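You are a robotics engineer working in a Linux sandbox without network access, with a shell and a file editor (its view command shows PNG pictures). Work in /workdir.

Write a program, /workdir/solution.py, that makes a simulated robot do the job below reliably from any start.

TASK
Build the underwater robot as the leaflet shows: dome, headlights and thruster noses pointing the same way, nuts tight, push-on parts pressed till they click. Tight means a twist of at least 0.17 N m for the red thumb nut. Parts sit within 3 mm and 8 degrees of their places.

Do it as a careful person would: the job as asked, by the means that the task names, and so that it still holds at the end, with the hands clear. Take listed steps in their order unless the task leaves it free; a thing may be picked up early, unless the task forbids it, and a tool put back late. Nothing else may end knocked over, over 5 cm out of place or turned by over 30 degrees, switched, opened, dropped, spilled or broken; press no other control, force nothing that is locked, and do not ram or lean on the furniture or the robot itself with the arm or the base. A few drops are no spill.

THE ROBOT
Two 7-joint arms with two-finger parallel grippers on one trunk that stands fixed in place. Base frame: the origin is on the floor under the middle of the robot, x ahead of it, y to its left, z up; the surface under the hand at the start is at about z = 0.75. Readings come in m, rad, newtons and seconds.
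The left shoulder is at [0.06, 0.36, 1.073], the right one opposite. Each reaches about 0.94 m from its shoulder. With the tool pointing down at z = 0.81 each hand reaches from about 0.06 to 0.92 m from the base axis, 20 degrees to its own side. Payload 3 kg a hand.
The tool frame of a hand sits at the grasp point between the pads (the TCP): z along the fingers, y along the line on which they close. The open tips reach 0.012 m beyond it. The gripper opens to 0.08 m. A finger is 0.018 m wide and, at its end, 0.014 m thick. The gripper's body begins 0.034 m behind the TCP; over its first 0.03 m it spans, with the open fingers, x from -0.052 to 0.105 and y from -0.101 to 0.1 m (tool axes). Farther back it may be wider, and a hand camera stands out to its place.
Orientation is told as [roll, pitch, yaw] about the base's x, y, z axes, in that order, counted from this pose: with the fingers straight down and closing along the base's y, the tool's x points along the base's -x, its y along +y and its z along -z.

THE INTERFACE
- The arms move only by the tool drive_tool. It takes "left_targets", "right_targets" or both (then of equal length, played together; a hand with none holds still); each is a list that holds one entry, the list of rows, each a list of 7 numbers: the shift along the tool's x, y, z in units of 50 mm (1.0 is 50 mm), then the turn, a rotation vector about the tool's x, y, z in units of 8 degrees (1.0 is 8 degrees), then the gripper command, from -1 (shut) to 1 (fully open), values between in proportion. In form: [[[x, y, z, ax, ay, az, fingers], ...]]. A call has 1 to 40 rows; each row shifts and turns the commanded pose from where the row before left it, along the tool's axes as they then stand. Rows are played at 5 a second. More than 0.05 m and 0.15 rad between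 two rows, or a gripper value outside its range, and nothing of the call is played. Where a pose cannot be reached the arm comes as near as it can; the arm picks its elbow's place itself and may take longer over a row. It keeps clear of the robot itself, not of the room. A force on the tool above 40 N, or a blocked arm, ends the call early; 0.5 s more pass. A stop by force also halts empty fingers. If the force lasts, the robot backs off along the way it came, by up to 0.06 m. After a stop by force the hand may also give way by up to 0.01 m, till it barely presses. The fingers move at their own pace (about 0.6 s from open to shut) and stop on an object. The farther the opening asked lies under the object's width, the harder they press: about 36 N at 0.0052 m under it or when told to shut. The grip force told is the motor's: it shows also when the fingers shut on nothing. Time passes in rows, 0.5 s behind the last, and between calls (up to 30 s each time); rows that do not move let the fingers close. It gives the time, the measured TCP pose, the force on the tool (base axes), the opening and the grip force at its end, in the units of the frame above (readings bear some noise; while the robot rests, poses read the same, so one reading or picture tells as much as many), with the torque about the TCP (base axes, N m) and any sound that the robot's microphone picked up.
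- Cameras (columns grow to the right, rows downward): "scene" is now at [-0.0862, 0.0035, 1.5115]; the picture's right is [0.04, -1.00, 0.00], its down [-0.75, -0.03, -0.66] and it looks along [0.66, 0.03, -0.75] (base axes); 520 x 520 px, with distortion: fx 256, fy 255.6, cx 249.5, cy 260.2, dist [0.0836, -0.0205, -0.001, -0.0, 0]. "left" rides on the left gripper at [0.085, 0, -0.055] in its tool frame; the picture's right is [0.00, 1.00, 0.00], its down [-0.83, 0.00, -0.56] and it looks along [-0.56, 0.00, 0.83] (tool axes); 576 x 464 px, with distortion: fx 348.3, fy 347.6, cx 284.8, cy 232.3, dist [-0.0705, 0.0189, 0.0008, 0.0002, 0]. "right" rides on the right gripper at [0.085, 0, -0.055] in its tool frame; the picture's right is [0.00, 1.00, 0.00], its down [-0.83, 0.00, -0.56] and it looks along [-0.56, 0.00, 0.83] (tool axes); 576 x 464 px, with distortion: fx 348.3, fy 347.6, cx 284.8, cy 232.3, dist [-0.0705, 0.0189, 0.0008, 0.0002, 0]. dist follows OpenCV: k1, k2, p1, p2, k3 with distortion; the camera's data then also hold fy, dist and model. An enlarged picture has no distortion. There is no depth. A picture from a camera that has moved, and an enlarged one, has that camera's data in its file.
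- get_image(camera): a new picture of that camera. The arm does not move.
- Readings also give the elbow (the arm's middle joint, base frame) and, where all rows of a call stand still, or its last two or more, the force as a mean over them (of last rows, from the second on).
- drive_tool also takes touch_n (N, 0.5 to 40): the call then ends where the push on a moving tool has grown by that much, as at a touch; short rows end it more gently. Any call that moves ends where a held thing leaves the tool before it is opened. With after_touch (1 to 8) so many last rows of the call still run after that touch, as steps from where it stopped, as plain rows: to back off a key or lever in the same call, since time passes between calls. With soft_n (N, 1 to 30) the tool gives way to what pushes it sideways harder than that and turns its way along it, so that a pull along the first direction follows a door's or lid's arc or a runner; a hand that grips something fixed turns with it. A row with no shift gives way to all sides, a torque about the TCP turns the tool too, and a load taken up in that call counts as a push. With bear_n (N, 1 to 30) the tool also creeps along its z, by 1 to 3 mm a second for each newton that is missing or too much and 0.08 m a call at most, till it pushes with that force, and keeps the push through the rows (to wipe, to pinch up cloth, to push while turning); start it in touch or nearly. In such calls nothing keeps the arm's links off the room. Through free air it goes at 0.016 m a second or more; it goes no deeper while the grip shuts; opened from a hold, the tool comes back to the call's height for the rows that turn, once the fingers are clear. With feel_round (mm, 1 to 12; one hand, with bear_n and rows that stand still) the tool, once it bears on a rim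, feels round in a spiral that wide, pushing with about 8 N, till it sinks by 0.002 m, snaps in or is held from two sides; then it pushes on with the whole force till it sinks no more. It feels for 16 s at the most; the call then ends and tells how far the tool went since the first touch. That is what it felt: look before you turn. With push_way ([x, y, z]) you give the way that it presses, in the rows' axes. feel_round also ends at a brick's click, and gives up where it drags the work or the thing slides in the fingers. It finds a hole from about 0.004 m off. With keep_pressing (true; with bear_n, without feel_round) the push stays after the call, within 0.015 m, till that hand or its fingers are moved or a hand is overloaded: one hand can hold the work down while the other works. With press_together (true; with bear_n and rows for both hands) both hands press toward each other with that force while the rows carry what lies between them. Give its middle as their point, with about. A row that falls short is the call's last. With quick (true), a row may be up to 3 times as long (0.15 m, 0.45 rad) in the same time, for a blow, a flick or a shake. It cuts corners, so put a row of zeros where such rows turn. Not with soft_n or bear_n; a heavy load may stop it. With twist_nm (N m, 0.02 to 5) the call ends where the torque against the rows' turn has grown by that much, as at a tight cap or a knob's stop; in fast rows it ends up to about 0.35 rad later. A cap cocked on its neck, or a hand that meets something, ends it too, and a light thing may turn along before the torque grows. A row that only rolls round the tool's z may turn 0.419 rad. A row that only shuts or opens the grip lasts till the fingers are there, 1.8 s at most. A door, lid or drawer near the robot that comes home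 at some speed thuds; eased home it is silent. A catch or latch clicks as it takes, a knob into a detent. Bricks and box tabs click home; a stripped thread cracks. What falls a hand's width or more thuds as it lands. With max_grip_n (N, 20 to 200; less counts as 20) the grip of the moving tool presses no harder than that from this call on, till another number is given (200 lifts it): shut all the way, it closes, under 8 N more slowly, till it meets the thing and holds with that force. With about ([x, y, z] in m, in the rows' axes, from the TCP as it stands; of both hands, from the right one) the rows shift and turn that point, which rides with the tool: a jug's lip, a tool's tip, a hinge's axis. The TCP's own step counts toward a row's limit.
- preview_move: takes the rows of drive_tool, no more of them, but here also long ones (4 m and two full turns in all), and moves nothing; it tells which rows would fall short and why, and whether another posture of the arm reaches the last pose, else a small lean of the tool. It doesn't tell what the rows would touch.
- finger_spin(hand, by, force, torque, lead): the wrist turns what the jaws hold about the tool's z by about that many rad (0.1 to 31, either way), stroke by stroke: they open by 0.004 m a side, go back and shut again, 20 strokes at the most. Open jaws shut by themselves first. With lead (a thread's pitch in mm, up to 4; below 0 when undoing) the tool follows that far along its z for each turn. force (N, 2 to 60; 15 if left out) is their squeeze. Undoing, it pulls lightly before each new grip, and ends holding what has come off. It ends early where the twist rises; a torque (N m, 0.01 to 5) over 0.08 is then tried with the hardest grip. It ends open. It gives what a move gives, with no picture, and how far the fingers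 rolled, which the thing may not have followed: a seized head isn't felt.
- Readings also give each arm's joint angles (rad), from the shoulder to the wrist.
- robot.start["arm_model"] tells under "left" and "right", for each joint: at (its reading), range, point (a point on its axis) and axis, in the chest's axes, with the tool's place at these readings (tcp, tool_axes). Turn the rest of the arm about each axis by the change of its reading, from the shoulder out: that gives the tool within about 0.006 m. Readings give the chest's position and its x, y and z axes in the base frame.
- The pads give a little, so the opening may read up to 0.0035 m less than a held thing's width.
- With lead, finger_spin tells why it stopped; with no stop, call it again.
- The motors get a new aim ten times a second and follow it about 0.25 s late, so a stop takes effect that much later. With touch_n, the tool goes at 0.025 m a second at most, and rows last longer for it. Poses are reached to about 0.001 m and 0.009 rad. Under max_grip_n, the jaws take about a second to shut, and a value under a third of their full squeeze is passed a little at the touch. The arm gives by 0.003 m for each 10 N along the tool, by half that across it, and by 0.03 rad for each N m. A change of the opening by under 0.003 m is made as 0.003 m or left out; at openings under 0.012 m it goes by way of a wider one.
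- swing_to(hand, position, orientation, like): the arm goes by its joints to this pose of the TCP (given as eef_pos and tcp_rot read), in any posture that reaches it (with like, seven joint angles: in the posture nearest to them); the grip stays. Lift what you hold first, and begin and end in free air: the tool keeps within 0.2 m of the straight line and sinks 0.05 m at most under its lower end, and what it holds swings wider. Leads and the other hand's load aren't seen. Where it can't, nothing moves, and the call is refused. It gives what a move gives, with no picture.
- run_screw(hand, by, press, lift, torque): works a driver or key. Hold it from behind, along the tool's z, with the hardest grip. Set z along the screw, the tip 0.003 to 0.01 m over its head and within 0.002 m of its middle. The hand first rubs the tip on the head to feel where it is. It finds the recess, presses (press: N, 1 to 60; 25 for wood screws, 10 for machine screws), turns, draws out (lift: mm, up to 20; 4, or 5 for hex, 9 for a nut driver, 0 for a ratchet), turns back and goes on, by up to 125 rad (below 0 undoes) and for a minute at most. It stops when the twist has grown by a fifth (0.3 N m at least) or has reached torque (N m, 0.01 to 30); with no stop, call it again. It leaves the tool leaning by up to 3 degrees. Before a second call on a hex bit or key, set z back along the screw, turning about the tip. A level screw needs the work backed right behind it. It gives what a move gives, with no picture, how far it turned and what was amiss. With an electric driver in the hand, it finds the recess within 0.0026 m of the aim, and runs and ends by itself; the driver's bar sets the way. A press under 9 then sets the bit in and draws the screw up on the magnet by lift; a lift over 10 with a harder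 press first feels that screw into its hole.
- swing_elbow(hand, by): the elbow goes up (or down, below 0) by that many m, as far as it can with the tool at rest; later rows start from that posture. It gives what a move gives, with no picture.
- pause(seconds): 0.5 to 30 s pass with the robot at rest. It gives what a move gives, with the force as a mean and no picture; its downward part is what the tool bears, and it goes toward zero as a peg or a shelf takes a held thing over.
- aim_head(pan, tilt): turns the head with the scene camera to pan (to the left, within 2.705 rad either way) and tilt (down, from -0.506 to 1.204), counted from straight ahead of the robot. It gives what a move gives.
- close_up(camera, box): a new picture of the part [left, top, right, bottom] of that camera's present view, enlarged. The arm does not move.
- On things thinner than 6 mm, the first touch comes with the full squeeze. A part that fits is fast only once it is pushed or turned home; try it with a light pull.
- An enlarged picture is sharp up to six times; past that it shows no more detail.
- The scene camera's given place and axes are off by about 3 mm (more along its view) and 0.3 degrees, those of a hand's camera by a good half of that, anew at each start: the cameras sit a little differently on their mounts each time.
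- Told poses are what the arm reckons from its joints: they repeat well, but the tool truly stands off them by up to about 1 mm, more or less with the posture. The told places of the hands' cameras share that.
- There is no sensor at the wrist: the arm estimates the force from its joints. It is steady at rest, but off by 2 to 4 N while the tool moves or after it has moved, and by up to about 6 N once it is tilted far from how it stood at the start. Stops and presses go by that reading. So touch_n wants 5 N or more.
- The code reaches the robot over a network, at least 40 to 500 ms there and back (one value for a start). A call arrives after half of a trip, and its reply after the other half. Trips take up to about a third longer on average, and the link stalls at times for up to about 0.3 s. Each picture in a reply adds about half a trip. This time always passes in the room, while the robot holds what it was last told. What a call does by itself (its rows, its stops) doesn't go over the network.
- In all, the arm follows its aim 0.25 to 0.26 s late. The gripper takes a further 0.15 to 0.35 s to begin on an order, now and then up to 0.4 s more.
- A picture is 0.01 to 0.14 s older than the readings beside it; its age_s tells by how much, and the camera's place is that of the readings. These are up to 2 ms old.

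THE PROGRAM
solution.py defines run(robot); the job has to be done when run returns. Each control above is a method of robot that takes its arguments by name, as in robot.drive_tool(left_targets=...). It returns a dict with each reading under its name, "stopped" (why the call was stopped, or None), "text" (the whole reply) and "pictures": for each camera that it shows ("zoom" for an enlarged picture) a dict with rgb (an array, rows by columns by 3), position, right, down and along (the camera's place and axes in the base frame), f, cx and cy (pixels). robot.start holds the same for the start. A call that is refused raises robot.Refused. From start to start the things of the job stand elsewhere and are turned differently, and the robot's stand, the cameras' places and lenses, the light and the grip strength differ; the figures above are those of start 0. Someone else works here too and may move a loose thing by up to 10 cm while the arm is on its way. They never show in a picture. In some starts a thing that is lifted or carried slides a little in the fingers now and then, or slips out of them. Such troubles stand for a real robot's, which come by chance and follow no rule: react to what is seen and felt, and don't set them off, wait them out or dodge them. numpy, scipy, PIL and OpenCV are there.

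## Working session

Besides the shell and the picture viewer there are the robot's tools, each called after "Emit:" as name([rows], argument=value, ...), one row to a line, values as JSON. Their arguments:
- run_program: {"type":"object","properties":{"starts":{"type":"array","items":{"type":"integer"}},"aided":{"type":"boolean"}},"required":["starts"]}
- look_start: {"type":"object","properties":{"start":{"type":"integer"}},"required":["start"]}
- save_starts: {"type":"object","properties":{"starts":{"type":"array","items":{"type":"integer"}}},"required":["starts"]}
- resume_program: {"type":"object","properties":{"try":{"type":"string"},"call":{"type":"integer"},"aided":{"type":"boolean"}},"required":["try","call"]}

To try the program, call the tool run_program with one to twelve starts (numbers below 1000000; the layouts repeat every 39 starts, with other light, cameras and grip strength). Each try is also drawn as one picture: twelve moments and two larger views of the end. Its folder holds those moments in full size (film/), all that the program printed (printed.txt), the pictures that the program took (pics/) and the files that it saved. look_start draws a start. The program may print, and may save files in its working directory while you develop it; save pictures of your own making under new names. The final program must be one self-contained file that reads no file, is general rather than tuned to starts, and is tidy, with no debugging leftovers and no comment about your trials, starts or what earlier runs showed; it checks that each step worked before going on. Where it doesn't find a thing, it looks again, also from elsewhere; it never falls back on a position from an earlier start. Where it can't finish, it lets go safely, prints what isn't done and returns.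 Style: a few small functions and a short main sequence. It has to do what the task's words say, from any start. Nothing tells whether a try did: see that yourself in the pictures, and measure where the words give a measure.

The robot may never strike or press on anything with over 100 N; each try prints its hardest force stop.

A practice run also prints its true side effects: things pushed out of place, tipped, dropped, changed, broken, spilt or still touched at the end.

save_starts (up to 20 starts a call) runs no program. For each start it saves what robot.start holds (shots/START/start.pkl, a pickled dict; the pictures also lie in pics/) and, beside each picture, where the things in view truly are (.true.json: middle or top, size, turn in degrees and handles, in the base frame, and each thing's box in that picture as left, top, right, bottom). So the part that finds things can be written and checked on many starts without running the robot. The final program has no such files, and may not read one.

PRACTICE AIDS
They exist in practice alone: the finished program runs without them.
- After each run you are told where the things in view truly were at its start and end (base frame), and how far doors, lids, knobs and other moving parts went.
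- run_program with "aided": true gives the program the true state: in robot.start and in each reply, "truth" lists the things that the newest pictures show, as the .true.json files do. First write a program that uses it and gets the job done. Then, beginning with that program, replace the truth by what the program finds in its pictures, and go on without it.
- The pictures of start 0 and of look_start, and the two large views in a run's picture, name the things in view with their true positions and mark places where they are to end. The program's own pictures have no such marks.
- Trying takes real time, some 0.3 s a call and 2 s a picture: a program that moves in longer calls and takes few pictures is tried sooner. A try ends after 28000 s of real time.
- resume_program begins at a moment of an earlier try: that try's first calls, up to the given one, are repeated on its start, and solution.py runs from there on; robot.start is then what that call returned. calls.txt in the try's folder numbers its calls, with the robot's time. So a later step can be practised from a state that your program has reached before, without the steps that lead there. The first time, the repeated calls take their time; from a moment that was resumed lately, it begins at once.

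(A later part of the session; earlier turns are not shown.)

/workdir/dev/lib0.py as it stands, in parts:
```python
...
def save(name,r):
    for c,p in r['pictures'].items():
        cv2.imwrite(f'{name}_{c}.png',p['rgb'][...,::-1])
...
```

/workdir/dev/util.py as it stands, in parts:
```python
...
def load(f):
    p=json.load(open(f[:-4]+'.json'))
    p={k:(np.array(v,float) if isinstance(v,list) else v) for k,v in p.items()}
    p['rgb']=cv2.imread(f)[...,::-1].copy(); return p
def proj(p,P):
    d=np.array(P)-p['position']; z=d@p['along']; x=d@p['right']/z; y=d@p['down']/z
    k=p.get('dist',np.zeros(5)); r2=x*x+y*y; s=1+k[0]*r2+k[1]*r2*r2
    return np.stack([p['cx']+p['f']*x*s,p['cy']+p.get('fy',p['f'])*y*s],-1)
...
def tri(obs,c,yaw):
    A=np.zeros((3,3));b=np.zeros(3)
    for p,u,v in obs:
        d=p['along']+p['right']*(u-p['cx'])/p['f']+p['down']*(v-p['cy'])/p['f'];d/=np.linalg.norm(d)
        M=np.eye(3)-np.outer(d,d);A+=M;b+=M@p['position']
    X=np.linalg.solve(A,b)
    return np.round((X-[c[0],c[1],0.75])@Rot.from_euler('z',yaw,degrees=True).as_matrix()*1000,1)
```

View /workdir/pics/a.png

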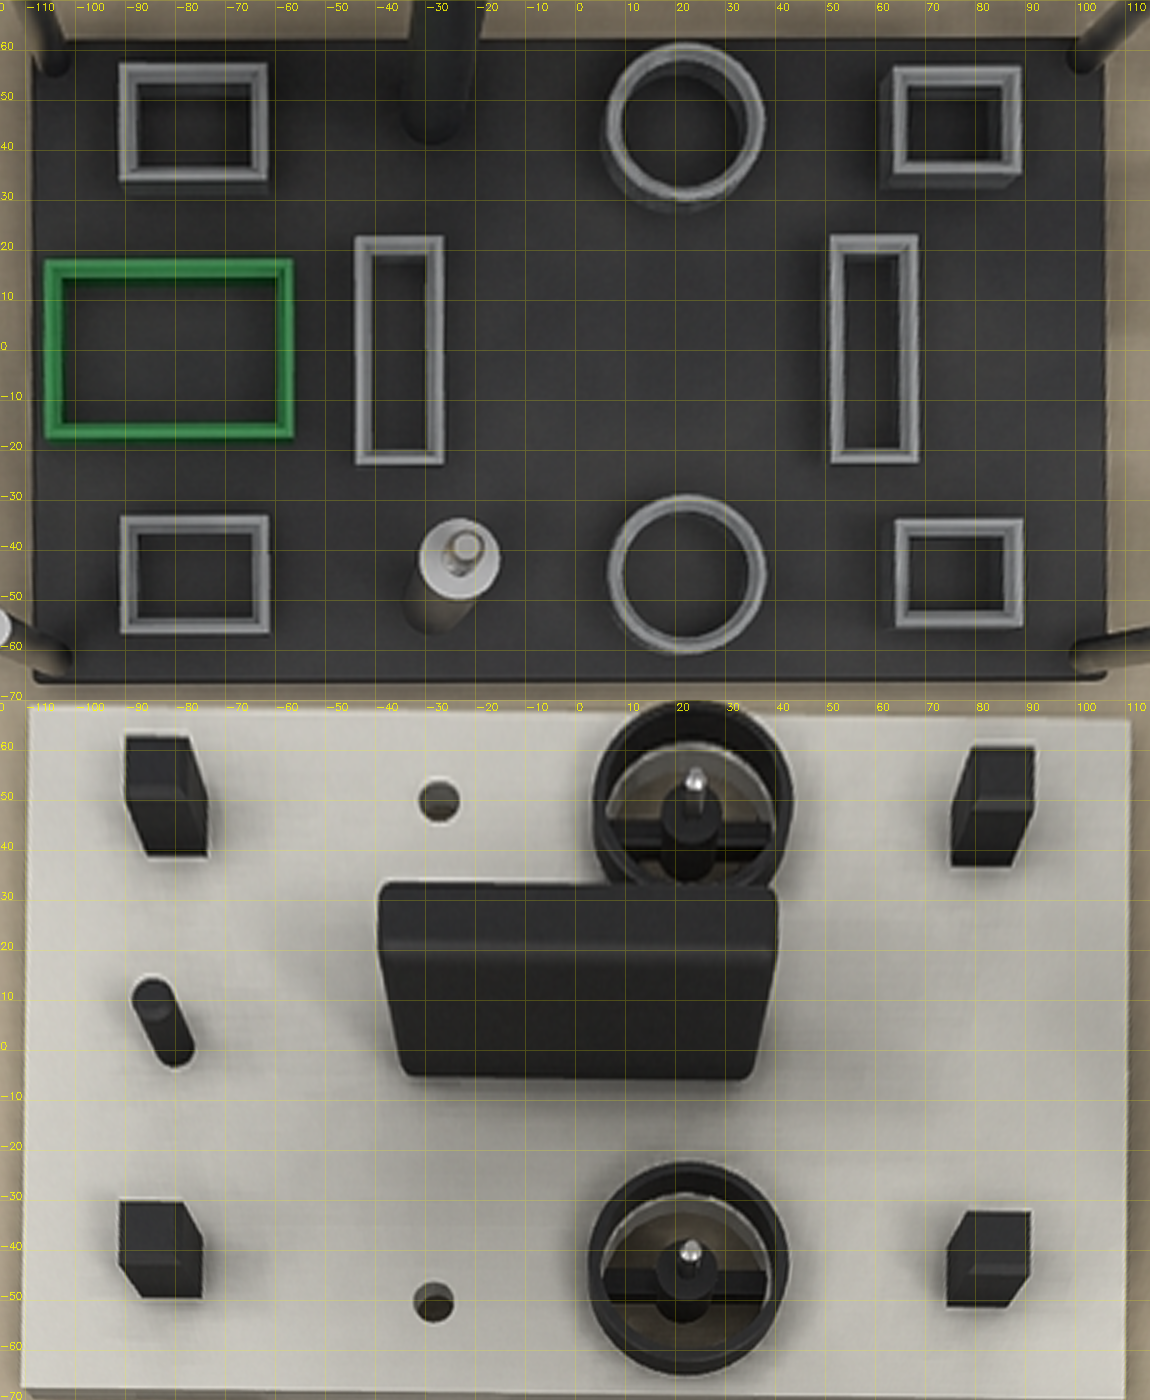

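```bash
cd /workdir; cat > dev/geo.py <<'E'
import numpy as np, cv2
from scipy.spatial.transform import Rotation
from scipy.ndimage import map_coordinates

def unit(v): return v/np.maximum(np.linalg.norm(v,axis=-1,keepdims=True),1e-12)
def pose(p=(0,0,0),turn=(0,0,0)):
    T=np.eye(4); T[:3,:3]=Rotation.from_rotvec(turn).as_matrix(); T[:3,3]=p; return T
def flat(x,y,z,yaw): return pose((x,y,z),(0,0,yaw))
def apply(T,P): return P@T[:3,:3].T+T[:3,3]
inv=np.linalg.inv

def circle(r,n=24):
    a=(np.arange(n)+.5)*2*np.pi/n
    return r/np.cos(np.pi/n)**(.5 if n>8 else 1)*np.c_[np.cos(a),np.sin(a)]
def rect(a,b,r=0):
    s=np.array([[1,1],[-1,1],[-1,-1],[1,-1]])
    if not r: return s*[a/2,b/2]
    t=np.linspace(0,np.pi/2,5)
    return np.vstack([c*[a/2-r,b/2-r]+r*np.c_[np.cos(t+i*np.pi/2),np.sin(t+i*np.pi/2)] for i,c in enumerate(s)])
def loft(colour,sections,at=(0,0),axis='z',edges='all'):
    rings=np.array([np.c_[o+at,np.full(len(o),h)] for o,h in sections])/1000
    return dict(colour=colour,rings=rings if axis=='z' else rings[...,[2,0,1]],edges=edges)
def lathe(colour,profile,at=(0,0),axis='z',**k): return loft(colour,[(circle(r),h) for r,h in profile],at,axis,**k)
def prism(colour,o,h0,h1,at=(0,0),axis='z',**k): return loft(colour,[(o,h0),(o,h1)],at,axis,**k)

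class Model:
    def __init__(s,solids,gap=0.002,counts=None):
        s.solids=solids; s.planes=[]; E=[]
        for k,so in enumerate(solids):
            r=so['rings']; nx=np.roll(r,-1,1)
            side=unit(np.cross(nx[1:]-r[:-1],r[1:]-nx[:-1]))
            cap=np.tile(unit(r[-1].mean(0)-r[0].mean(0)),(1,r.shape[1],1))
            N=np.vstack([-cap,side,cap])
            n=np.vstack([N[0,:1],side.reshape(-1,3),N[-1,:1]]); p=np.vstack([r[0,:1],r[:-1].reshape(-1,3),r[-1,:1]])
            s.planes.append((n,(n*p).sum(1)))
            ring=np.concatenate([r,nx,N[:-1],N[1:]],-1)
            long=np.concatenate([r[:-1],r[1:],side,np.roll(side,1,1)],-1)
            e={'all':np.vstack([ring.reshape(-1,12),long.reshape(-1,12)]),'top':ring[-1],'none':ring[0,:0]}[so['edges']]
            E.append(np.c_[e,np.full(len(e),k)])
        E=np.vstack(E); d=E[:,3:6]-E[:,:3]; L=np.linalg.norm(d,axis=1)
        s.counts=np.ceil(L/gap).astype(int) if counts is None else counts
        i=np.repeat(np.arange(len(E)),s.counts); t=np.concatenate([(np.arange(c)+.5)/c for c in s.counts])
        s.pts=E[i,:3]+d[i]*t[:,None]; s.tan=unit(d)[i]; s.n1=E[i,6:9]; s.n2=E[i,9:12]; s.owner=E[i,12].astype(int); s.len=(L/np.maximum(s.counts,1))[i]
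        s.crease=(s.n1*s.n2).sum(1)<0.8
    def hides(s,eye,P,owner=None):
        hid=np.zeros(len(P),bool); D=eye-P; L=np.linalg.norm(D,axis=1)
        for k,(n,c) in enumerate(s.planes):
            a=c-1e-4-P@n.T; b=D@n.T
            t=a/np.where(abs(b)<1e-12,1e-12,b)
            t0=np.where(b<0,t,0).max(1); t1=np.where(b>=0,t,1).min(1)
            h=(t1>np.maximum(t0,0))&(t1*L>0.0006)
            hid|=h if owner is None else h&(owner!=k)
        return hid
    def visible(s,eye):
        v=unit(eye-s.pts); a=(v*s.n1).sum(1); b=(v*s.n2).sum(1)
        i=np.flatnonzero(((a>0)!=(b>0))|((a>0)&s.crease))
        return i[~s.hides(eye,s.pts[i],s.owner[i])]

class View:
    def __init__(s,p):
        s.rgb=p['rgb']; s.T=np.eye(4); s.T[:3,:3]=Rotation.from_matrix(np.c_[p['right'],p['down'],p['along']]).as_matrix(); s.T[:3,3]=p['position']
        s.f=np.array([p['f'],p.get('fy',p['f'])]); s.c=np.array([p['cx'],p['cy']]); s.dist=p.get('dist',np.zeros(5))
        s.img=cv2.GaussianBlur(s.rgb.astype(np.float32),(0,0),0.8)
    def pixels(s,P):
        x=P[...,:2]/np.maximum(P[...,2:],1e-3); r2=np.minimum((x*x).sum(-1,keepdims=True),2.)
        return s.c+s.f*x*(1+s.dist[0]*r2+s.dist[1]*r2*r2)
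    def sample(s,q):
        q=q.astype(np.float32); return cv2.remap(s.img,q[...,0],q[...,1],cv2.INTER_LINEAR,borderMode=cv2.BORDER_REPLICATE)

def find_edges(view,T,model,reach,idx=None):
    """T: model->camera. Returns idx, normals, found pixels, strength"""
    i=model.visible(inv(T)[:3,3]) if idx is None else idx
    P=apply(T,model.pts[i]); q=view.pixels(P); t=unit(view.pixels(apply(T,model.pts[i]+1e-4*model.tan[i]))-q)
    h,w=view.img.shape[:2]; ok=(q>3).all(1)&(q<[w-4,h-4]).all(1)
    i,q,t,P=i[ok],q[ok],t[ok],P[ok]; n=t[:,::-1]*[1,-1]
    if len(i)==0: return i,n,q,np.zeros(0)
    r=max(2.5,reach*view.f[0]/np.median(P[:,2])); s=np.arange(-np.ceil(r)-1.5,np.ceil(r)+1.6,.5)
    line=q[:,None]+n[:,None]*s[:,None]
    prof=sum(view.sample(line+k*t[:,None]) for k in (-1.5,0,1.5))/3
    prof=np.sqrt(prof+10)
    g=np.linalg.norm(prof[:,2:]-prof[:,:-2],axis=-1); s=s[1:-1]
    peak=(g[:,1:-1]>=g[:,:-2])&(g[:,1:-1]>g[:,2:])
    k=(peak*np.sqrt(g[:,1:-1])*np.exp(-.5*(s[1:-1]/(.8*r))**2)).argmax(1)+1; a=np.arange(len(i))
    l,m,u=g[a,k-1],g[a,k],g[a,k+1]
    off=s[k]+.25*np.clip((l-u)/np.minimum(l-2*m+u,-1e-6),-1,1)
    return i,n,q+n*off[:,None],m*peak[a,k-1]
E
cat > dev/models.py <<'E'
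from geo import *
class D(dict):
    __getattr__=dict.__getitem__
def frame(d):
    S=[prism('dark',rect(d.L,d.W),d.z0,d.z1)]
    S+=[prism('green',rect(d.ba,d.bb),d.z1,d.zs,(d.bx,0),edges='top')]
    for x in (d.h1,d.h2): S+=[prism('grey',rect(d.ha,d.hb),d.z1,d.zs,(x,0),edges='top')]
    for s in (1,-1):
        S+=[prism('grey',rect(d.ta,d.tb),d.z1,d.zs,(d.tx,s*d.ty),edges='top'),prism('grey',rect(d.la,d.lb),d.z1,d.zs,(d.lx,s*d.ly),edges='top'),
            prism('grey',circle(d.wr),d.z1,d.zs,(d.wx,s*d.wy),edges='top'),
            prism('metal',circle(d.pr),d.z1,d.zp,(d.sx,s*d.sy)),lathe('metal',[(d.sr,d.zp),(d.sr,d.zt-1),(d.sr-1,d.zt)],(d.sx,s*d.sy))]
        for t in (1,-1): S+=[prism('metal',circle(d.cr),d.z1,d.zp,(t*d.cx,s*d.cy))]
    return S
def deck(d):
    S=[prism('white',rect(d.L,d.W),0,d.z1),prism('dark',rect(d.ha,d.hb),d.z1,d.hz),prism('dark',circle(d.br),d.z1,d.bz,(d.bx,0))]
    for s in (1,-1):
        S+=[prism('dark',circle(d.cr),d.z1,d.cz,(d.cx,s*d.cy)),prism('dark',circle(d.hr),d.z1-1,d.z1,(d.sx,s*d.sy),edges='top')]
        for t in (1,-1): S+=[prism('dark',rect(d.pa,d.pa),d.z1,d.pz,(t*d.px,s*d.py))]
    return S
def hull(d):
    S=[prism('blue',circle(d.r),d.x0+d.t/2,d.x2,(0,d.z),'x')]
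    a=np.linspace(0,1.45,6)
    S+=[lathe('dark',[(d.dr*np.cos(b),d.x2+d.dl*np.sin(b)) for b in a],(0,d.z),'x')]
    for x in (d.x0,d.x1): S+=[prism('grey',circle(d.fr,8),x-d.t/2,x+d.t/2,(0,d.z),'x'),prism('grey',rect(d.t,d.fw),0,d.z-d.fr,(x,0))]
    return S
def battery(d): return [loft('green',[(rect(d.a,d.b),0),(rect(d.a,d.b),d.h-d.c),(rect(d.a-2*d.c,d.b-2*d.c),d.h)])]+[prism('metal',circle(d.tr),d.h,d.h+1.5,(s*d.tx,0)) for s in (1,-1)]
def weight(d): return [lathe('metal',[(d.r,0),(d.r,d.h-d.c),(d.r-d.c,d.h)])]
def thruster(d): return [prism('blue',circle(d.r),d.x0,d.x1,(0,d.z),'x'),prism('dark',rect(d.a,d.b),0,d.z-d.r+1),prism('dark',circle(d.ri),d.x0-.05,d.x1+.05,(0,d.z),'x'),lathe('dark',[(d.nr,d.x1),(d.nr*.8,d.nx-4),(1.5,d.nx)],(0,d.z),'x')]
def headlight(d): return [lathe('dark',[(d.r-d.c,d.x0),(d.r,d.x0+d.c2),(d.r,d.x1)],(0,d.z),'x'),prism('dark',rect(d.a,d.b),0,d.fz),prism('metal',circle(d.R),d.x1,d.x2,(0,d.z),'x'),prism('white',circle(d.lr),d.x2,d.x2+.3,(0,d.z),'x')]
def nut(d): return [prism('red',circle(d.r),d.z0,d.h),prism('dark',circle(d.hr),d.h-1,d.h,edges='top')]
def guard(d): return [prism('blue',circle(d.r),0,d.h),prism('dark',circle(d.ri),d.h-1,d.h,edges='top')]
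def float_(d): return [prism('yellow',rect(d.a,d.a,d.r),0,d.h)]
def propeller(d): return [lathe('orange',[(d.r,d.z0),(d.r,d.h-d.c2),(d.r-d.c,d.h)])]
def beacon(d): return [prism('dark',circle(d.r),0,d.h),lathe('red',[(d.R,d.h)]+[(d.R*np.cos(b),d.h2+d.dz*np.sin(b)) for b in np.linspace(0,1.4,5)])]
G=dict(
frame=(frame,D(L=220,W=132,z0=8,z1=14,zs=20,ba=49.5,bb=35.5,bx=-81,h1=-35,h2=60,ha=17.5,hb=45.5,ta=29.5,tb=23.5,tx=-76,ty=45,la=25.5,lb=21.5,lx=76.5,ly=45,wr=15.7,wx=22,wy=45,pr=6.5,zp=75,sx=-28,sy=50,sr=3,zt=88.5,cr=3,cx=105,cy=61)),
deck=(deck,D(L=220,W=136,z1=4,ha=72,hb=14,hz=34,br=4,bz=16,bx=-81,cr=19.5,cz=10,cx=22,cy=45,hr=4,sx=-28,sy=50,pa=12,pz=16,px=81,py=44)),
hull=(hull,D(r=22.5,x0=-62.5,x1=32.5,t=8,x2=44,z=31,dr=21,dl=21,fr=26,fw=38)),
battery=(battery,D(a=42,b=28,h=34,c=2,tr=2.5,tx=12)),
weight=(weight,D(r=12,h=28,c=1)),
thruster=(thruster,D(r=18,x0=-12,x1=12,z=31,a=22,b=16,ri=15,nr=5,nx=21)),
headlight=(headlight,D(r=11,c=2,c2=3,x0=-12,x1=8,z=25,a=18,b=14,fz=14,R=12.5,x2=13,lr=10)),
nut=(nut,D(r=11.7,z0=4,h=15,hr=3)),
guard=(guard,D(r=23,h=28,ri=20)),
float=(float_,D(a=46,r=4,h=32)),
propeller=(propeller,D(r=5,z0=0.,h=19,c=1.5,c2=2)),
beacon=(beacon,D(r=8,h=34,R=7,h2=41,dz=7)),
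)
E
cat > dev/dimfit.py <<'E'
import sys; sys.path.insert(0,'/workdir/dev')
from util import load,glob
from models import *
def draw(v,T,m,im=None,col=(0,255,255)):
    im=v.rgb[...,::-1].copy() if im is None else im
    i=m.visible(inv(T)[:3,3])
    for q in v.pixels(apply(T,m.pts[i])): cv2.circle(im,(int(np.clip(q[0],-9,999)*8),int(np.clip(q[1],-9,999)*8)),6,col,-1,cv2.LINE_AA,3)
    return im
def dimfit(name,views,p0,cam,free_cam=False,fix=(),reaches=(3,2,1.5,1,1,.7,.7,.5,.5),shift=0.0005,free_z=False,d=None):
    fn,d0=G[name]; d0=d or d0; keys=[k for k in d0 if k not in fix]; m0=Model(fn(d0),0.0015); nv=len(views); nk=len(keys)
    # x: dims(mm), pose(mm,mm,mm,mrad), cam(6), per-view shifts(3 each)
    x=np.zeros(nk+10+3*nv)
    sig=np.r_[[3]*nk,10,10,2 if free_z else 1e-3,100,[3 if free_cam else 1e-3]*3,[5 if free_cam else 1e-3]*3,[shift*1000]*3*nv]
    def state(x):
        dd=D(d0); dd.update({k:d0[k]+v for k,v in zip(keys,x)}); y=x[nk:]/1000
        To=flat(*(np.array(p0)+y[:4])); C=cam@pose(y[4:7],y[7:10])
        return dd,To,C,[inv(pose(y[10+3*j:13+3*j])@v.T@C)@To for j,v in enumerate(views)]
    for reach in reaches:
        dd,To,C,Ts=state(x); m=Model(fn(dd),counts=m0.counts)
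        F=[find_edges(v,T,m,reach/1000) for v,T in zip(views,Ts)]
        def res(x,m=None):
            dd,To,C,Ts=state(x); m=m or Model(fn(dd),counts=m0.counts); out=[]
            for v,T,(i,n,q,s) in zip(views,Ts,F):
                P=apply(T,m.pts[i]); out.append(((v.pixels(P)-q)*n).sum(1)*P[:,2]/v.f[0]*1000)
            return np.concatenate(out)
        r=res(x,m); J=np.array([(res(x+0.01*e,None if j<nk else m)-r)/.01 for j,e in enumerate(np.eye(len(x)))]).T
        st=np.clip(np.concatenate([f[3] for f in F])/0.3,0,1)**2; dx=0*x
        for _ in range(6):
            w=st/(1+((r+J@dx)/(.3*reach))**2)**2/.3**2
            dx=-np.linalg.solve(J.T*w@J+np.diag(sig**-2.),J.T@(w*r)+x/sig**2)
        x+=dx
    dd,To,C,Ts=state(x); m=Model(fn(dd))
    print(name,'med',np.median(abs(r)).round(3),'pose',(np.array(p0)+x[nk:nk+4]/1000).round(4),'cam',x[nk+4:nk+10].round(2)); print('  ',', '.join(f'{k}={v:.2f}' for k,v in dd.items())); print('   shifts',x[nk+10:].round(1).reshape(-1,3).tolist())
    return C,[draw(v,T,m) for v,T in zip(views,Ts)],dd
def mont(ims,cols,out,sc=1):
    ims=[cv2.resize(cv2.copyMakeBorder(i,0,max(0,464-i.shape[0]),0,max(0,576-i.shape[1]),0)[:464,:576],None,fx=sc,fy=sc,interpolation=cv2.INTER_AREA) for i in ims]
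    ims+=[0*ims[0]]*(-len(ims)%cols); cv2.imwrite(out,np.vstack([np.hstack(ims[i:i+cols]) for i in range(0,len(ims),cols)]))
if __name__=='__main__':
    V={int(f[-12:-9]):View(load(f)) for f in glob.glob('runs/006_start0/pics/*zoom.png')}
    C,ims,_=dimfit('frame',[V[i] for i in (5,8,12,16,20,23,27,30,34)],[.756,.061,.75,-np.pi/2],np.eye(4),True,fix=('L','W','bx'),free_z=False)
    np.save('dev/camL0.npy',C)
    _,im2,_=dimfit('deck',[V[i] for i in (37,41,44,48)],[.926,.358,.75,np.radians(-64)],C)
    _,im3,_=dimfit('guard',[V[i] for i in (52,55,59)],[.606,.164,.75,0],C)
    _,im4,_=dimfit('float',[V[i] for i in (62,66,69)],[.622,.254,.75,np.radians(-58)],C)
    mont([ims[1],ims[8],im2[1],im2[3],im3[1],im4[1]],3,'pics/a.png')
E
time python3 dev/dimfit.py
```

```text
frame med 0.114 pose [ 0.7568  0.061   0.75   -1.5681] cam [-0.12 -0.21  1.62 -2.34 -0.26 -0.27]
   L=220.00, W=132.00, z0=6.51, z1=12.11, zs=21.30, ba=49.46, bb=35.50, bx=-81.00, h1=-35.33, h2=59.41, ha=17.50, hb=44.83, ta=29.54, tb=23.48, tx=-76.05, ty=45.04, la=25.56, lb=21.58, lx=76.10, ly=45.04, wr=15.83, wx=21.95, wy=45.00, pr=6.50, zp=75.43, sx=-28.00, sy=49.98, sr=2.93, zt=88.46, cr=3.44, cx=105.12, cy=61.00
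   shifts [[-0.2, 0.0, 0.0], [-0.1, 0.2, 0.3], [0.2, -0.0, -0.2], [0.2, 0.1, 0.0], [0.2, -0.0, -0.0], [-0.3, -0.1, -0.1], [-0.1, -0.0, -0.2], [0.1, -0.2, 0.1], [0.0, 0.0, 0.1]]
deck med 0.059 pose [ 0.9289  0.3585  0.75   -1.128 ] cam [ 0. -0.  0.  0. -0. -0.]
   L=223.34, W=138.23, z1=0.04, ha=69.72, hb=12.64, hz=28.34, br=3.87, bz=11.24, bx=-81.24, cr=19.70, cz=5.53, cx=22.42, cy=45.64, hr=3.94, sx=-28.39, sy=50.79, pa=11.98, pz=10.99, px=81.31, py=44.69
   shifts [[-0.7, -0.6, -0.3], [0.0, -0.4, -0.5], [0.0, 2.0, -0.7], [0.6, -1.1, -0.7]]
guard med 0.065 pose [ 0.6062  0.1633  0.75   -0.0074] cam [-0.  0.  0.  0. -0. -0.]
   r=23.18, h=27.12, ri=20.01
   shifts [[-0.2, -0.1, 0.0], [0.1, -0.1, 0.2], [0.1, 0.2, 0.0]]
float med 0.026 pose [ 0.6227  0.2543  0.75   -1.0061] cam [-0.  0.  0.  0. -0. -0.]
   a=45.92, r=4.91, h=31.03
   shifts [[-0.1, 0.1, -0.1], [-0.0, -0.2, 0.1], [0.2, 0.2, 0.2]]
real	0m20.747s
user	0m20.433s
sys	0m2.853s
```

View /workdir/pics/a.png

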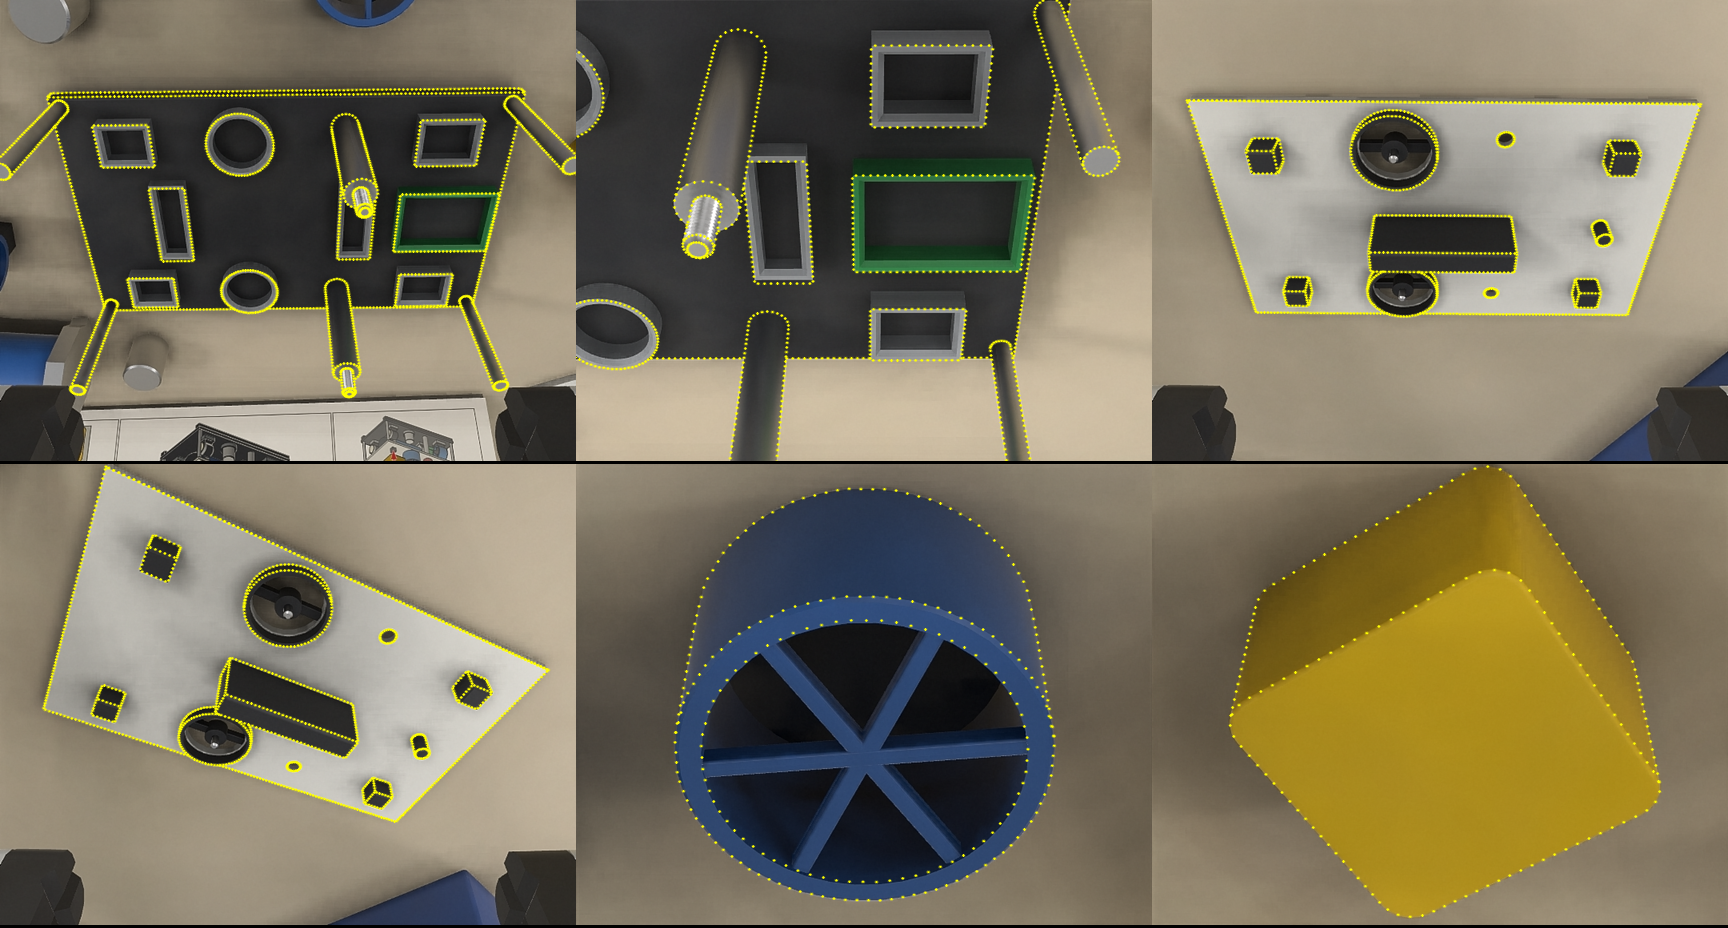

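```bash
cd /workdir; cat > dev/df2.py <<'E'
from dimfit import *
V={int(f[-12:-9]):View(load(f)) for f in glob.glob('runs/006_start0/pics/*zoom.png')}
C=np.load('dev/camL0.npy')
dimfit('deck',[V[i] for i in (37,41,44,48)],[.9265,.358,.749,np.radians(-64.6)],C,fix=('L','W','z1'),free_z=True,reaches=(2,1.5,1,1,.7,.7,.5,.5))
r=np.radians; out=[]
C,ims,_=dimfit('battery',[V[i] for i in (92,95,99)],[.912,-.321,.75,r(-117)],np.eye(4),True,fix=('a','b'),shift=.0003); out+=ims[:1]
C,ims,_=dimfit('weight',[V[i] for i in (145,148,151,155)],[.652,-.037,.75,0],np.eye(4),True,fix=('r','h'),shift=.0003); out+=ims[1:2]
np.save('dev/camR0.npy',C)
for n,ids,p,sel in [('hull',(74,78,81,85,88),[.854,-.133,.75,r(-95)],(1,2,3)),('thruster',(102,106,110,113),[.711,-.116,.75,r(-62)],(0,1,2,3)),('headlight',(117,120,124,127),[.6,-.198,.75,r(-123)],(0,1,2,3)),('nut',(131,134,138,141),[.584,-.078,.75,0],(1,)),('propeller',(158,162,165,168),[.746,-.232,.75,0],(2,)),('beacon',(162,165,168),[.695,-.228,.75,0],(1,))]:
    _,ims,_=dimfit(n,[V[i] for i in ids],p,C,shift=.0003,reaches=(4,3,2,1.5,1,1,.7,.7,.5,.5)); out+=[ims[i] for i in sel]
mont(out,4,'pics/a.png',.7)
E
cd /workdir; PYTHONPATH=dev python3 dev/df2.py
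```

```text
Traceback (most recent call last):
  File "/workdir/dev/df2.py", line 1, in <module>
    from dimfit import *
  File "/workdir/dev/dimfit.py", line 2, in <module>
    from util import load,glob
  File "/workdir/dev/util.py", line 1, in <module>
    import json,cv2,numpy as np,glob
ModuleNotFoundError: No module named 'cv2'
```

View /workdir/pics/a.png

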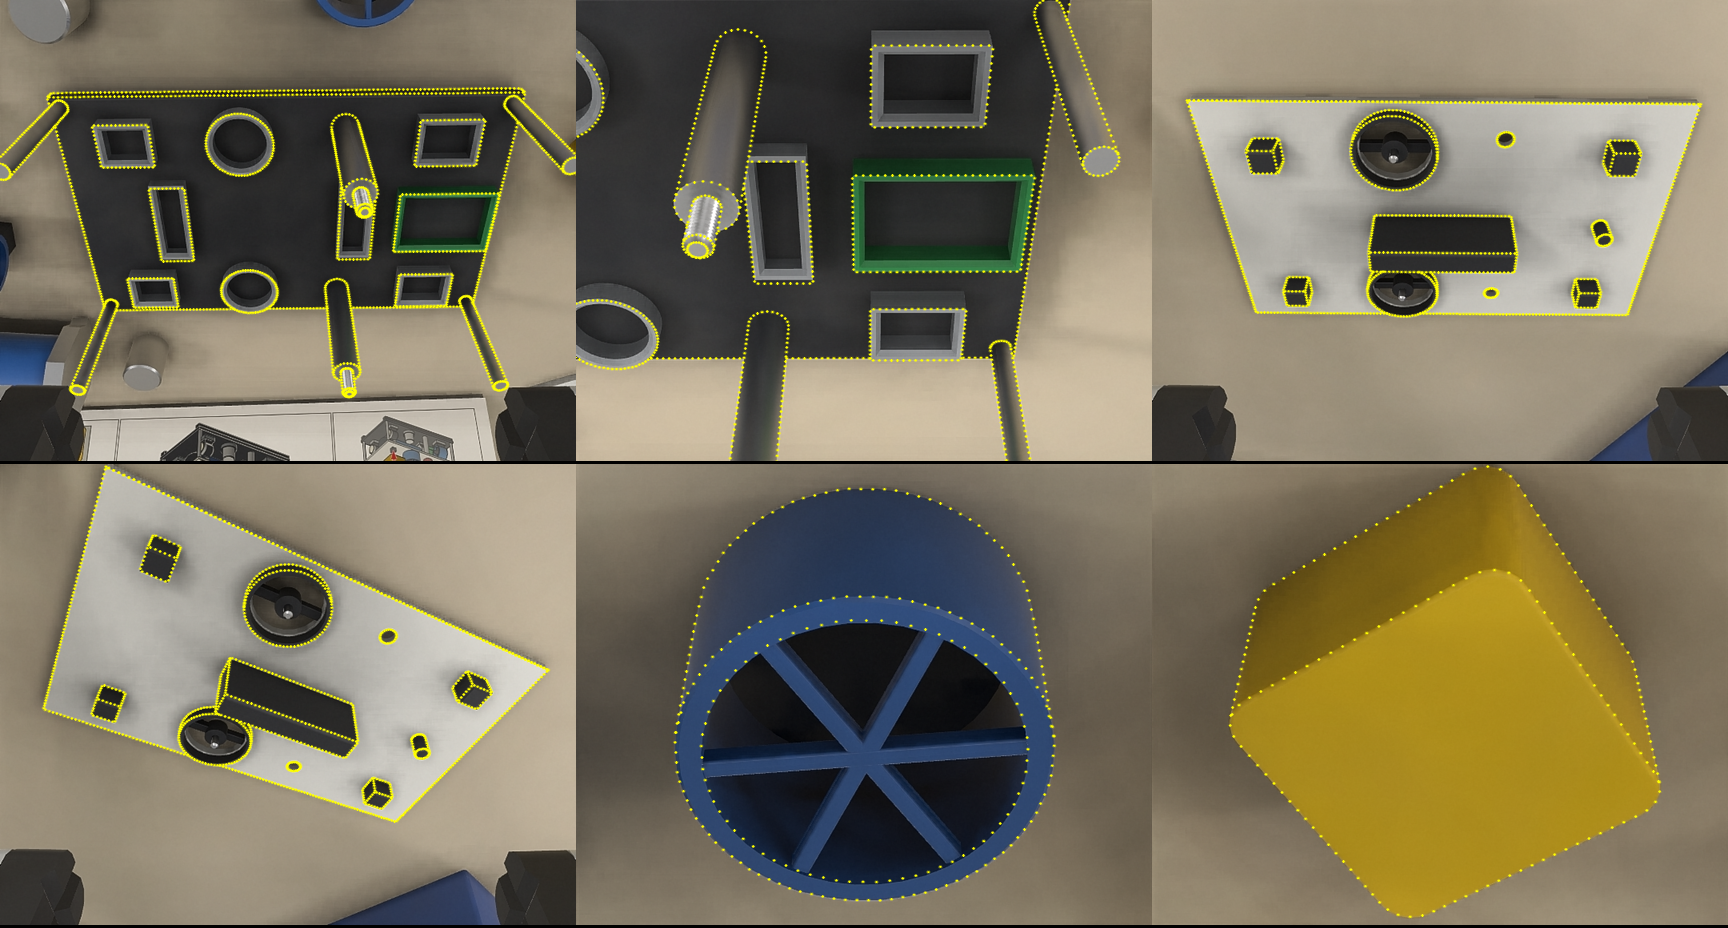

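```bash
cd /workdir; rm pics/a.png; python3 dev/df2.py
```

```text
deck med 0.085 pose [ 0.9266  0.3575  0.75   -1.128 ] cam [ 0. -0.  0.  0. -0. -0.]
   L=220.00, W=136.00, z1=4.00, ha=68.70, hb=12.45, hz=31.88, br=3.82, bz=15.04, bx=-79.99, cr=19.41, cz=9.40, cx=22.06, cy=44.94, hr=3.88, sx=-27.97, sy=50.00, pa=11.80, pz=14.80, px=80.05, py=43.99
   shifts [[-0.3, 0.1, -0.1], [0.1, -0.2, 0.2], [0.2, 0.1, -0.1], [-0.0, 0.0, -0.0]]
battery med 0.021 pose [ 0.9108 -0.3216  0.75   -2.0403] cam [ 0.45 -0.15 -0.57 -0.49  0.6   0.67]
   a=42.00, b=28.00, h=33.07, c=2.02, tr=2.63, tx=12.01
   shifts [[0.1, -0.0, 0.2], [-0.0, -0.0, -0.1], [-0.0, 0.0, -0.1]]
weight med 0.043 pose [ 0.6504 -0.0369  0.75    0.0014] cam [ 0.8   1.4  -1.58  3.8   0.3   1.39]
   r=12.00, h=28.00, c=1.00
   shifts [[-0.5, 0.1, -0.1], [0.1, 0.0, 0.1], [0.2, -0.1, 0.1], [0.2, -0.1, 0.2]]
hull med 0.166 pose [ 0.8535 -0.1343  0.75   -1.6604] cam [-0. -0. -0.  0.  0.  0.]
   r=23.63, x0=-61.99, x1=32.73, t=10.14, x2=43.38, z=29.61, dr=23.24, dl=21.48, fr=27.43, fw=40.65
   shifts [[0.2, -0.0, 0.3], [-0.1, 0.3, -0.5], [0.1, -0.1, 0.2], [-0.1, -0.1, -0.2], [-0.0, 0.1, -0.1]]
thruster med 0.055 pose [ 0.7107 -0.1173  0.75   -1.0896] cam [-0. -0. -0.  0. -0.  0.]
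   r=17.88, x0=-12.99, x1=12.99, z=30.39, a=21.98, b=16.12, ri=14.50, nr=5.91, nx=20.08
   shifts [[0.4, -0.3, -0.2], [-0.3, 0.1, -0.1], [-0.0, -0.2, -0.1], [-0.0, 0.4, -0.2]]
headlight med 0.04 pose [ 0.5995 -0.1973  0.75   -2.154 ] cam [-0. -0. -0.  0. -0.  0.]
   r=11.02, c=3.06, c2=3.01, x0=-12.04, x1=8.95, z=24.34, a=18.05, b=13.92, fz=15.55, R=12.55, x2=14.78, lr=10.53
   shifts [[0.3, -0.0, 0.1], [-0.3, 0.0, -0.3], [0.1, -0.4, -0.3], [-0.0, 0.3, -0.3]]
nut med 0.053 pose [ 0.5827 -0.0779  0.75   -0.038 ] cam [-0. -0.  0.  0. -0. -0.]
   r=12.21, z0=4.48, h=14.63, hr=3.34
   shifts [[-0.1, -0.2, -0.0], [0.1, 0.2, 0.1], [0.1, -0.1, 0.0], [-0.2, 0.0, -0.1]]
propeller med 0.099 pose [ 0.7483 -0.2314  0.75    0.001 ] cam [ 0.  0. -0. -0.  0. -0.]
   r=5.95, z0=0.56, h=17.41, c=5.94, c2=6.04
   shifts [[0.3, -0.1, 0.1], [-0.1, -0.2, -0.2], [-0.2, 0.3, 0.1], [0.0, 0.0, -0.0]]
beacon med 0.136 pose [ 0.6973 -0.2262  0.75   -0.0278] cam [ 0. -0.  0. -0.  0.  0.]
   r=5.94, h=33.53, R=6.01, h2=44.01, dz=6.62
   shifts [[-0.1, -0.1, -0.1], [-0.1, 0.1, 0.0], [0.1, 0.0, 0.0]]
```

View /workdir/pics/a.png

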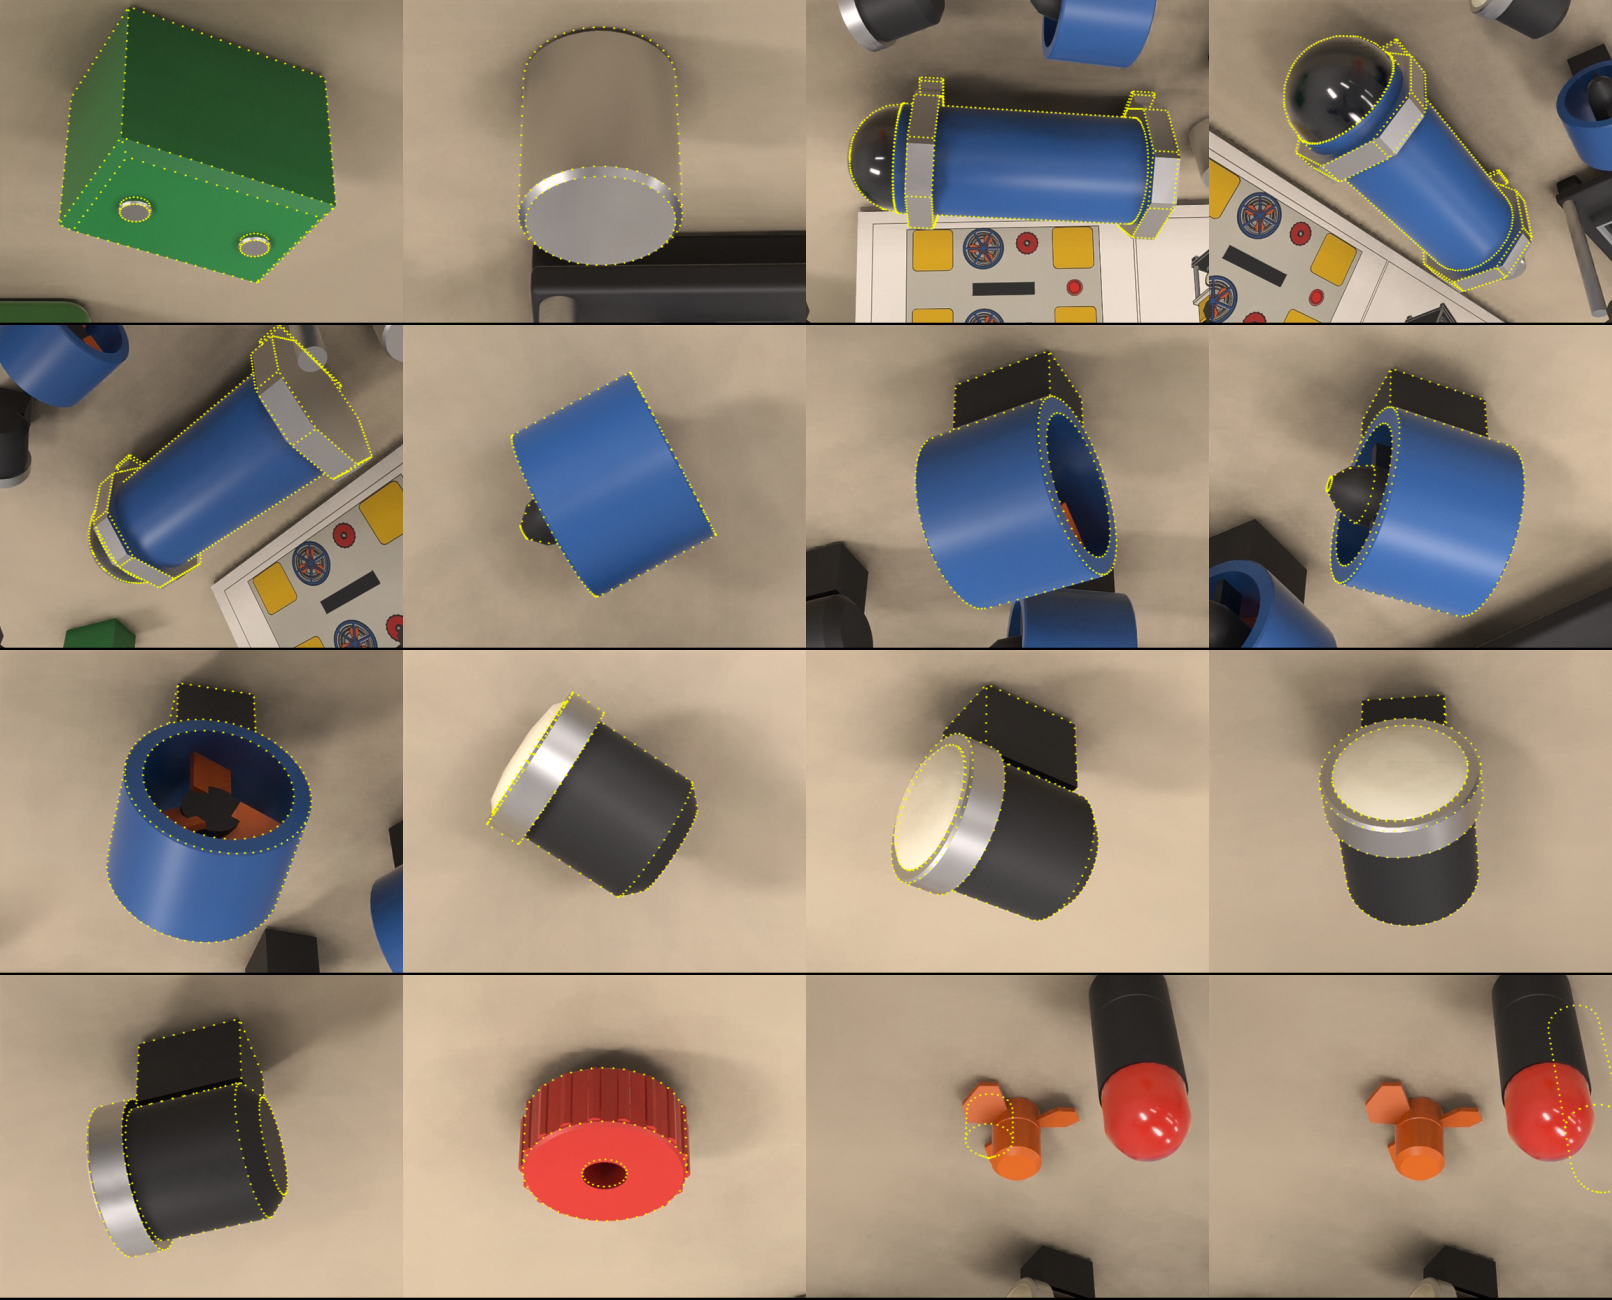

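```bash
cd /workdir; cat > dev/df3.py <<'E'
from dimfit import *
from util import tri
P={int(f[-12:-9]):load(f) for f in glob.glob('runs/006_start0/pics/*zoom.png')}
V={k:View(p) for k,p in P.items()}
C=np.load('dev/camR0.npy'); r=np.radians
def uv(x,y,col,row): return 575-(x-col*345.6)/.6,460-(y-row*276.6)/.6
a=tri([(P[158],*uv(190,678,0,2)),(P[162],*uv(512,669,1,2)),(P[165],*uv(857,665,2,2))],[0,0],0)
b=tri([(P[162],*uv(577,703,1,2)),(P[165],*uv(745,704,2,2))],[0,0],0);print(a,b)
def hull(d):
    S=[prism('blue',circle(d.r),d.x0+d.t/2,d.x2,(0,d.z),'x')]
    a=np.linspace(0,1.45,6)
    S+=[lathe('dark',[(d.dr*np.cos(b),d.x2+d.dl*np.sin(b)) for b in a],(0,d.z),'x')]
    o=np.array([[d.w,d.z1],[d.w,d.z2],[d.w2,d.z3],[-d.w2,d.z3],[-d.w,d.z2],[-d.w,d.z1],[-d.w1,d.z0],[d.w1,d.z0]])
    for x in (d.x0,d.x1): S+=[prism('grey',o,x-d.t/2,x+d.t/2,(0,0),'x'),prism('grey',rect(d.t,d.fw),0,d.z0,(x,0))]
    return S
G['hull']=hull,D(r=23.5,x0=-62,x1=32.7,t=10,x2=43.4,z=30,dr=23,dl=21.5,fw=37.3,w=26,z0=6,z1=18,z2=44,z3=56.5,w1=18.6,w2=13)
G['beacon'][1].update(r=9,h=34,R=8.5,h2=41,dz=8)
def propeller(d):
    S=[lathe('orange',[(d.r,0),(d.r,d.h-d.c2),(d.r-d.c,d.h)])]
    for k in range(3):
        s=prism('orange',circle(d.br,6)[:]@Rotation.from_rotvec([0,0,np.pi/6]).as_matrix()[:2,:2],-.5,.5)
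        s['rings']=apply(flat(0,0,0,k*2*np.pi/3)@pose((d.bx/1000,0,d.bz/1000),(d.tw/100,0,0)),s['rings']); S.append(s)
    return S
G['propeller']=propeller,D(r=5,h=19,c=1.5,c2=2,br=4.8,bx=10,bz=4,tw=30)
out=[]
for n,ids,p,sel in [('hull',(74,78,81,85,88),[.854,-.134,.75,r(-95)],(1,2,3,4)),('propeller',(158,162,165,168),[a[0]/1000,a[1]/1000,.75,r(-83)],(0,1,2,3)),('beacon',(162,165,168),[b[0]/1000,b[1]/1000,.75,0],(0,1,2))]:
    _,ims,_=dimfit(n,[V[i] for i in ids],p,C,shift=.0003,reaches=(3,2,1.5,1,1,.7,.7,.5,.5)); out+=[ims[i] for i in sel]
mont(out,4,'pics/a.png',.75)
E
python3 dev/df3.py
```

```text
[ 744.5 -227.1   17.8] [ 700.8 -242.    41.1]
hull med 0.07 pose [ 0.8531 -0.1343  0.75   -1.6608] cam [-0. -0. -0.  0. -0.  0.]
   r=23.58, x0=-62.28, x1=32.95, t=10.20, x2=43.46, z=30.09, dr=22.60, dl=22.20, fw=38.20, w=26.11, z0=6.19, z1=15.26, z2=43.49, z3=56.51, w1=19.14, w2=13.96
   shifts [[0.1, -0.3, 0.2], [0.0, 0.2, -0.4], [0.0, -0.4, -0.0], [-0.1, 0.3, -0.3], [-0.1, 0.2, -0.2]]
propeller med 0.093 pose [ 0.7445 -0.2263  0.75   -1.4604] cam [-0. -0. -0. -0. -0.  0.]
   r=6.22, h=19.05, c=1.51, c2=1.57, br=5.04, bx=10.62, bz=4.74, tw=31.84
   shifts [[0.1, -0.2, -0.0], [-0.1, 0.3, -0.0], [0.2, -0.1, 0.1], [-0.2, -0.0, -0.0]]
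beacon med 0.055 pose [ 0.7005 -0.2409  0.75    0.0144] cam [-0. -0. -0.  0. -0. -0.]
   r=8.97, h=34.37, R=8.77, h2=39.04, dz=10.85
   shifts [[-0.1, 0.2, -0.2], [0.3, -0.3, -0.2], [-0.2, 0.1, -0.1]]
```

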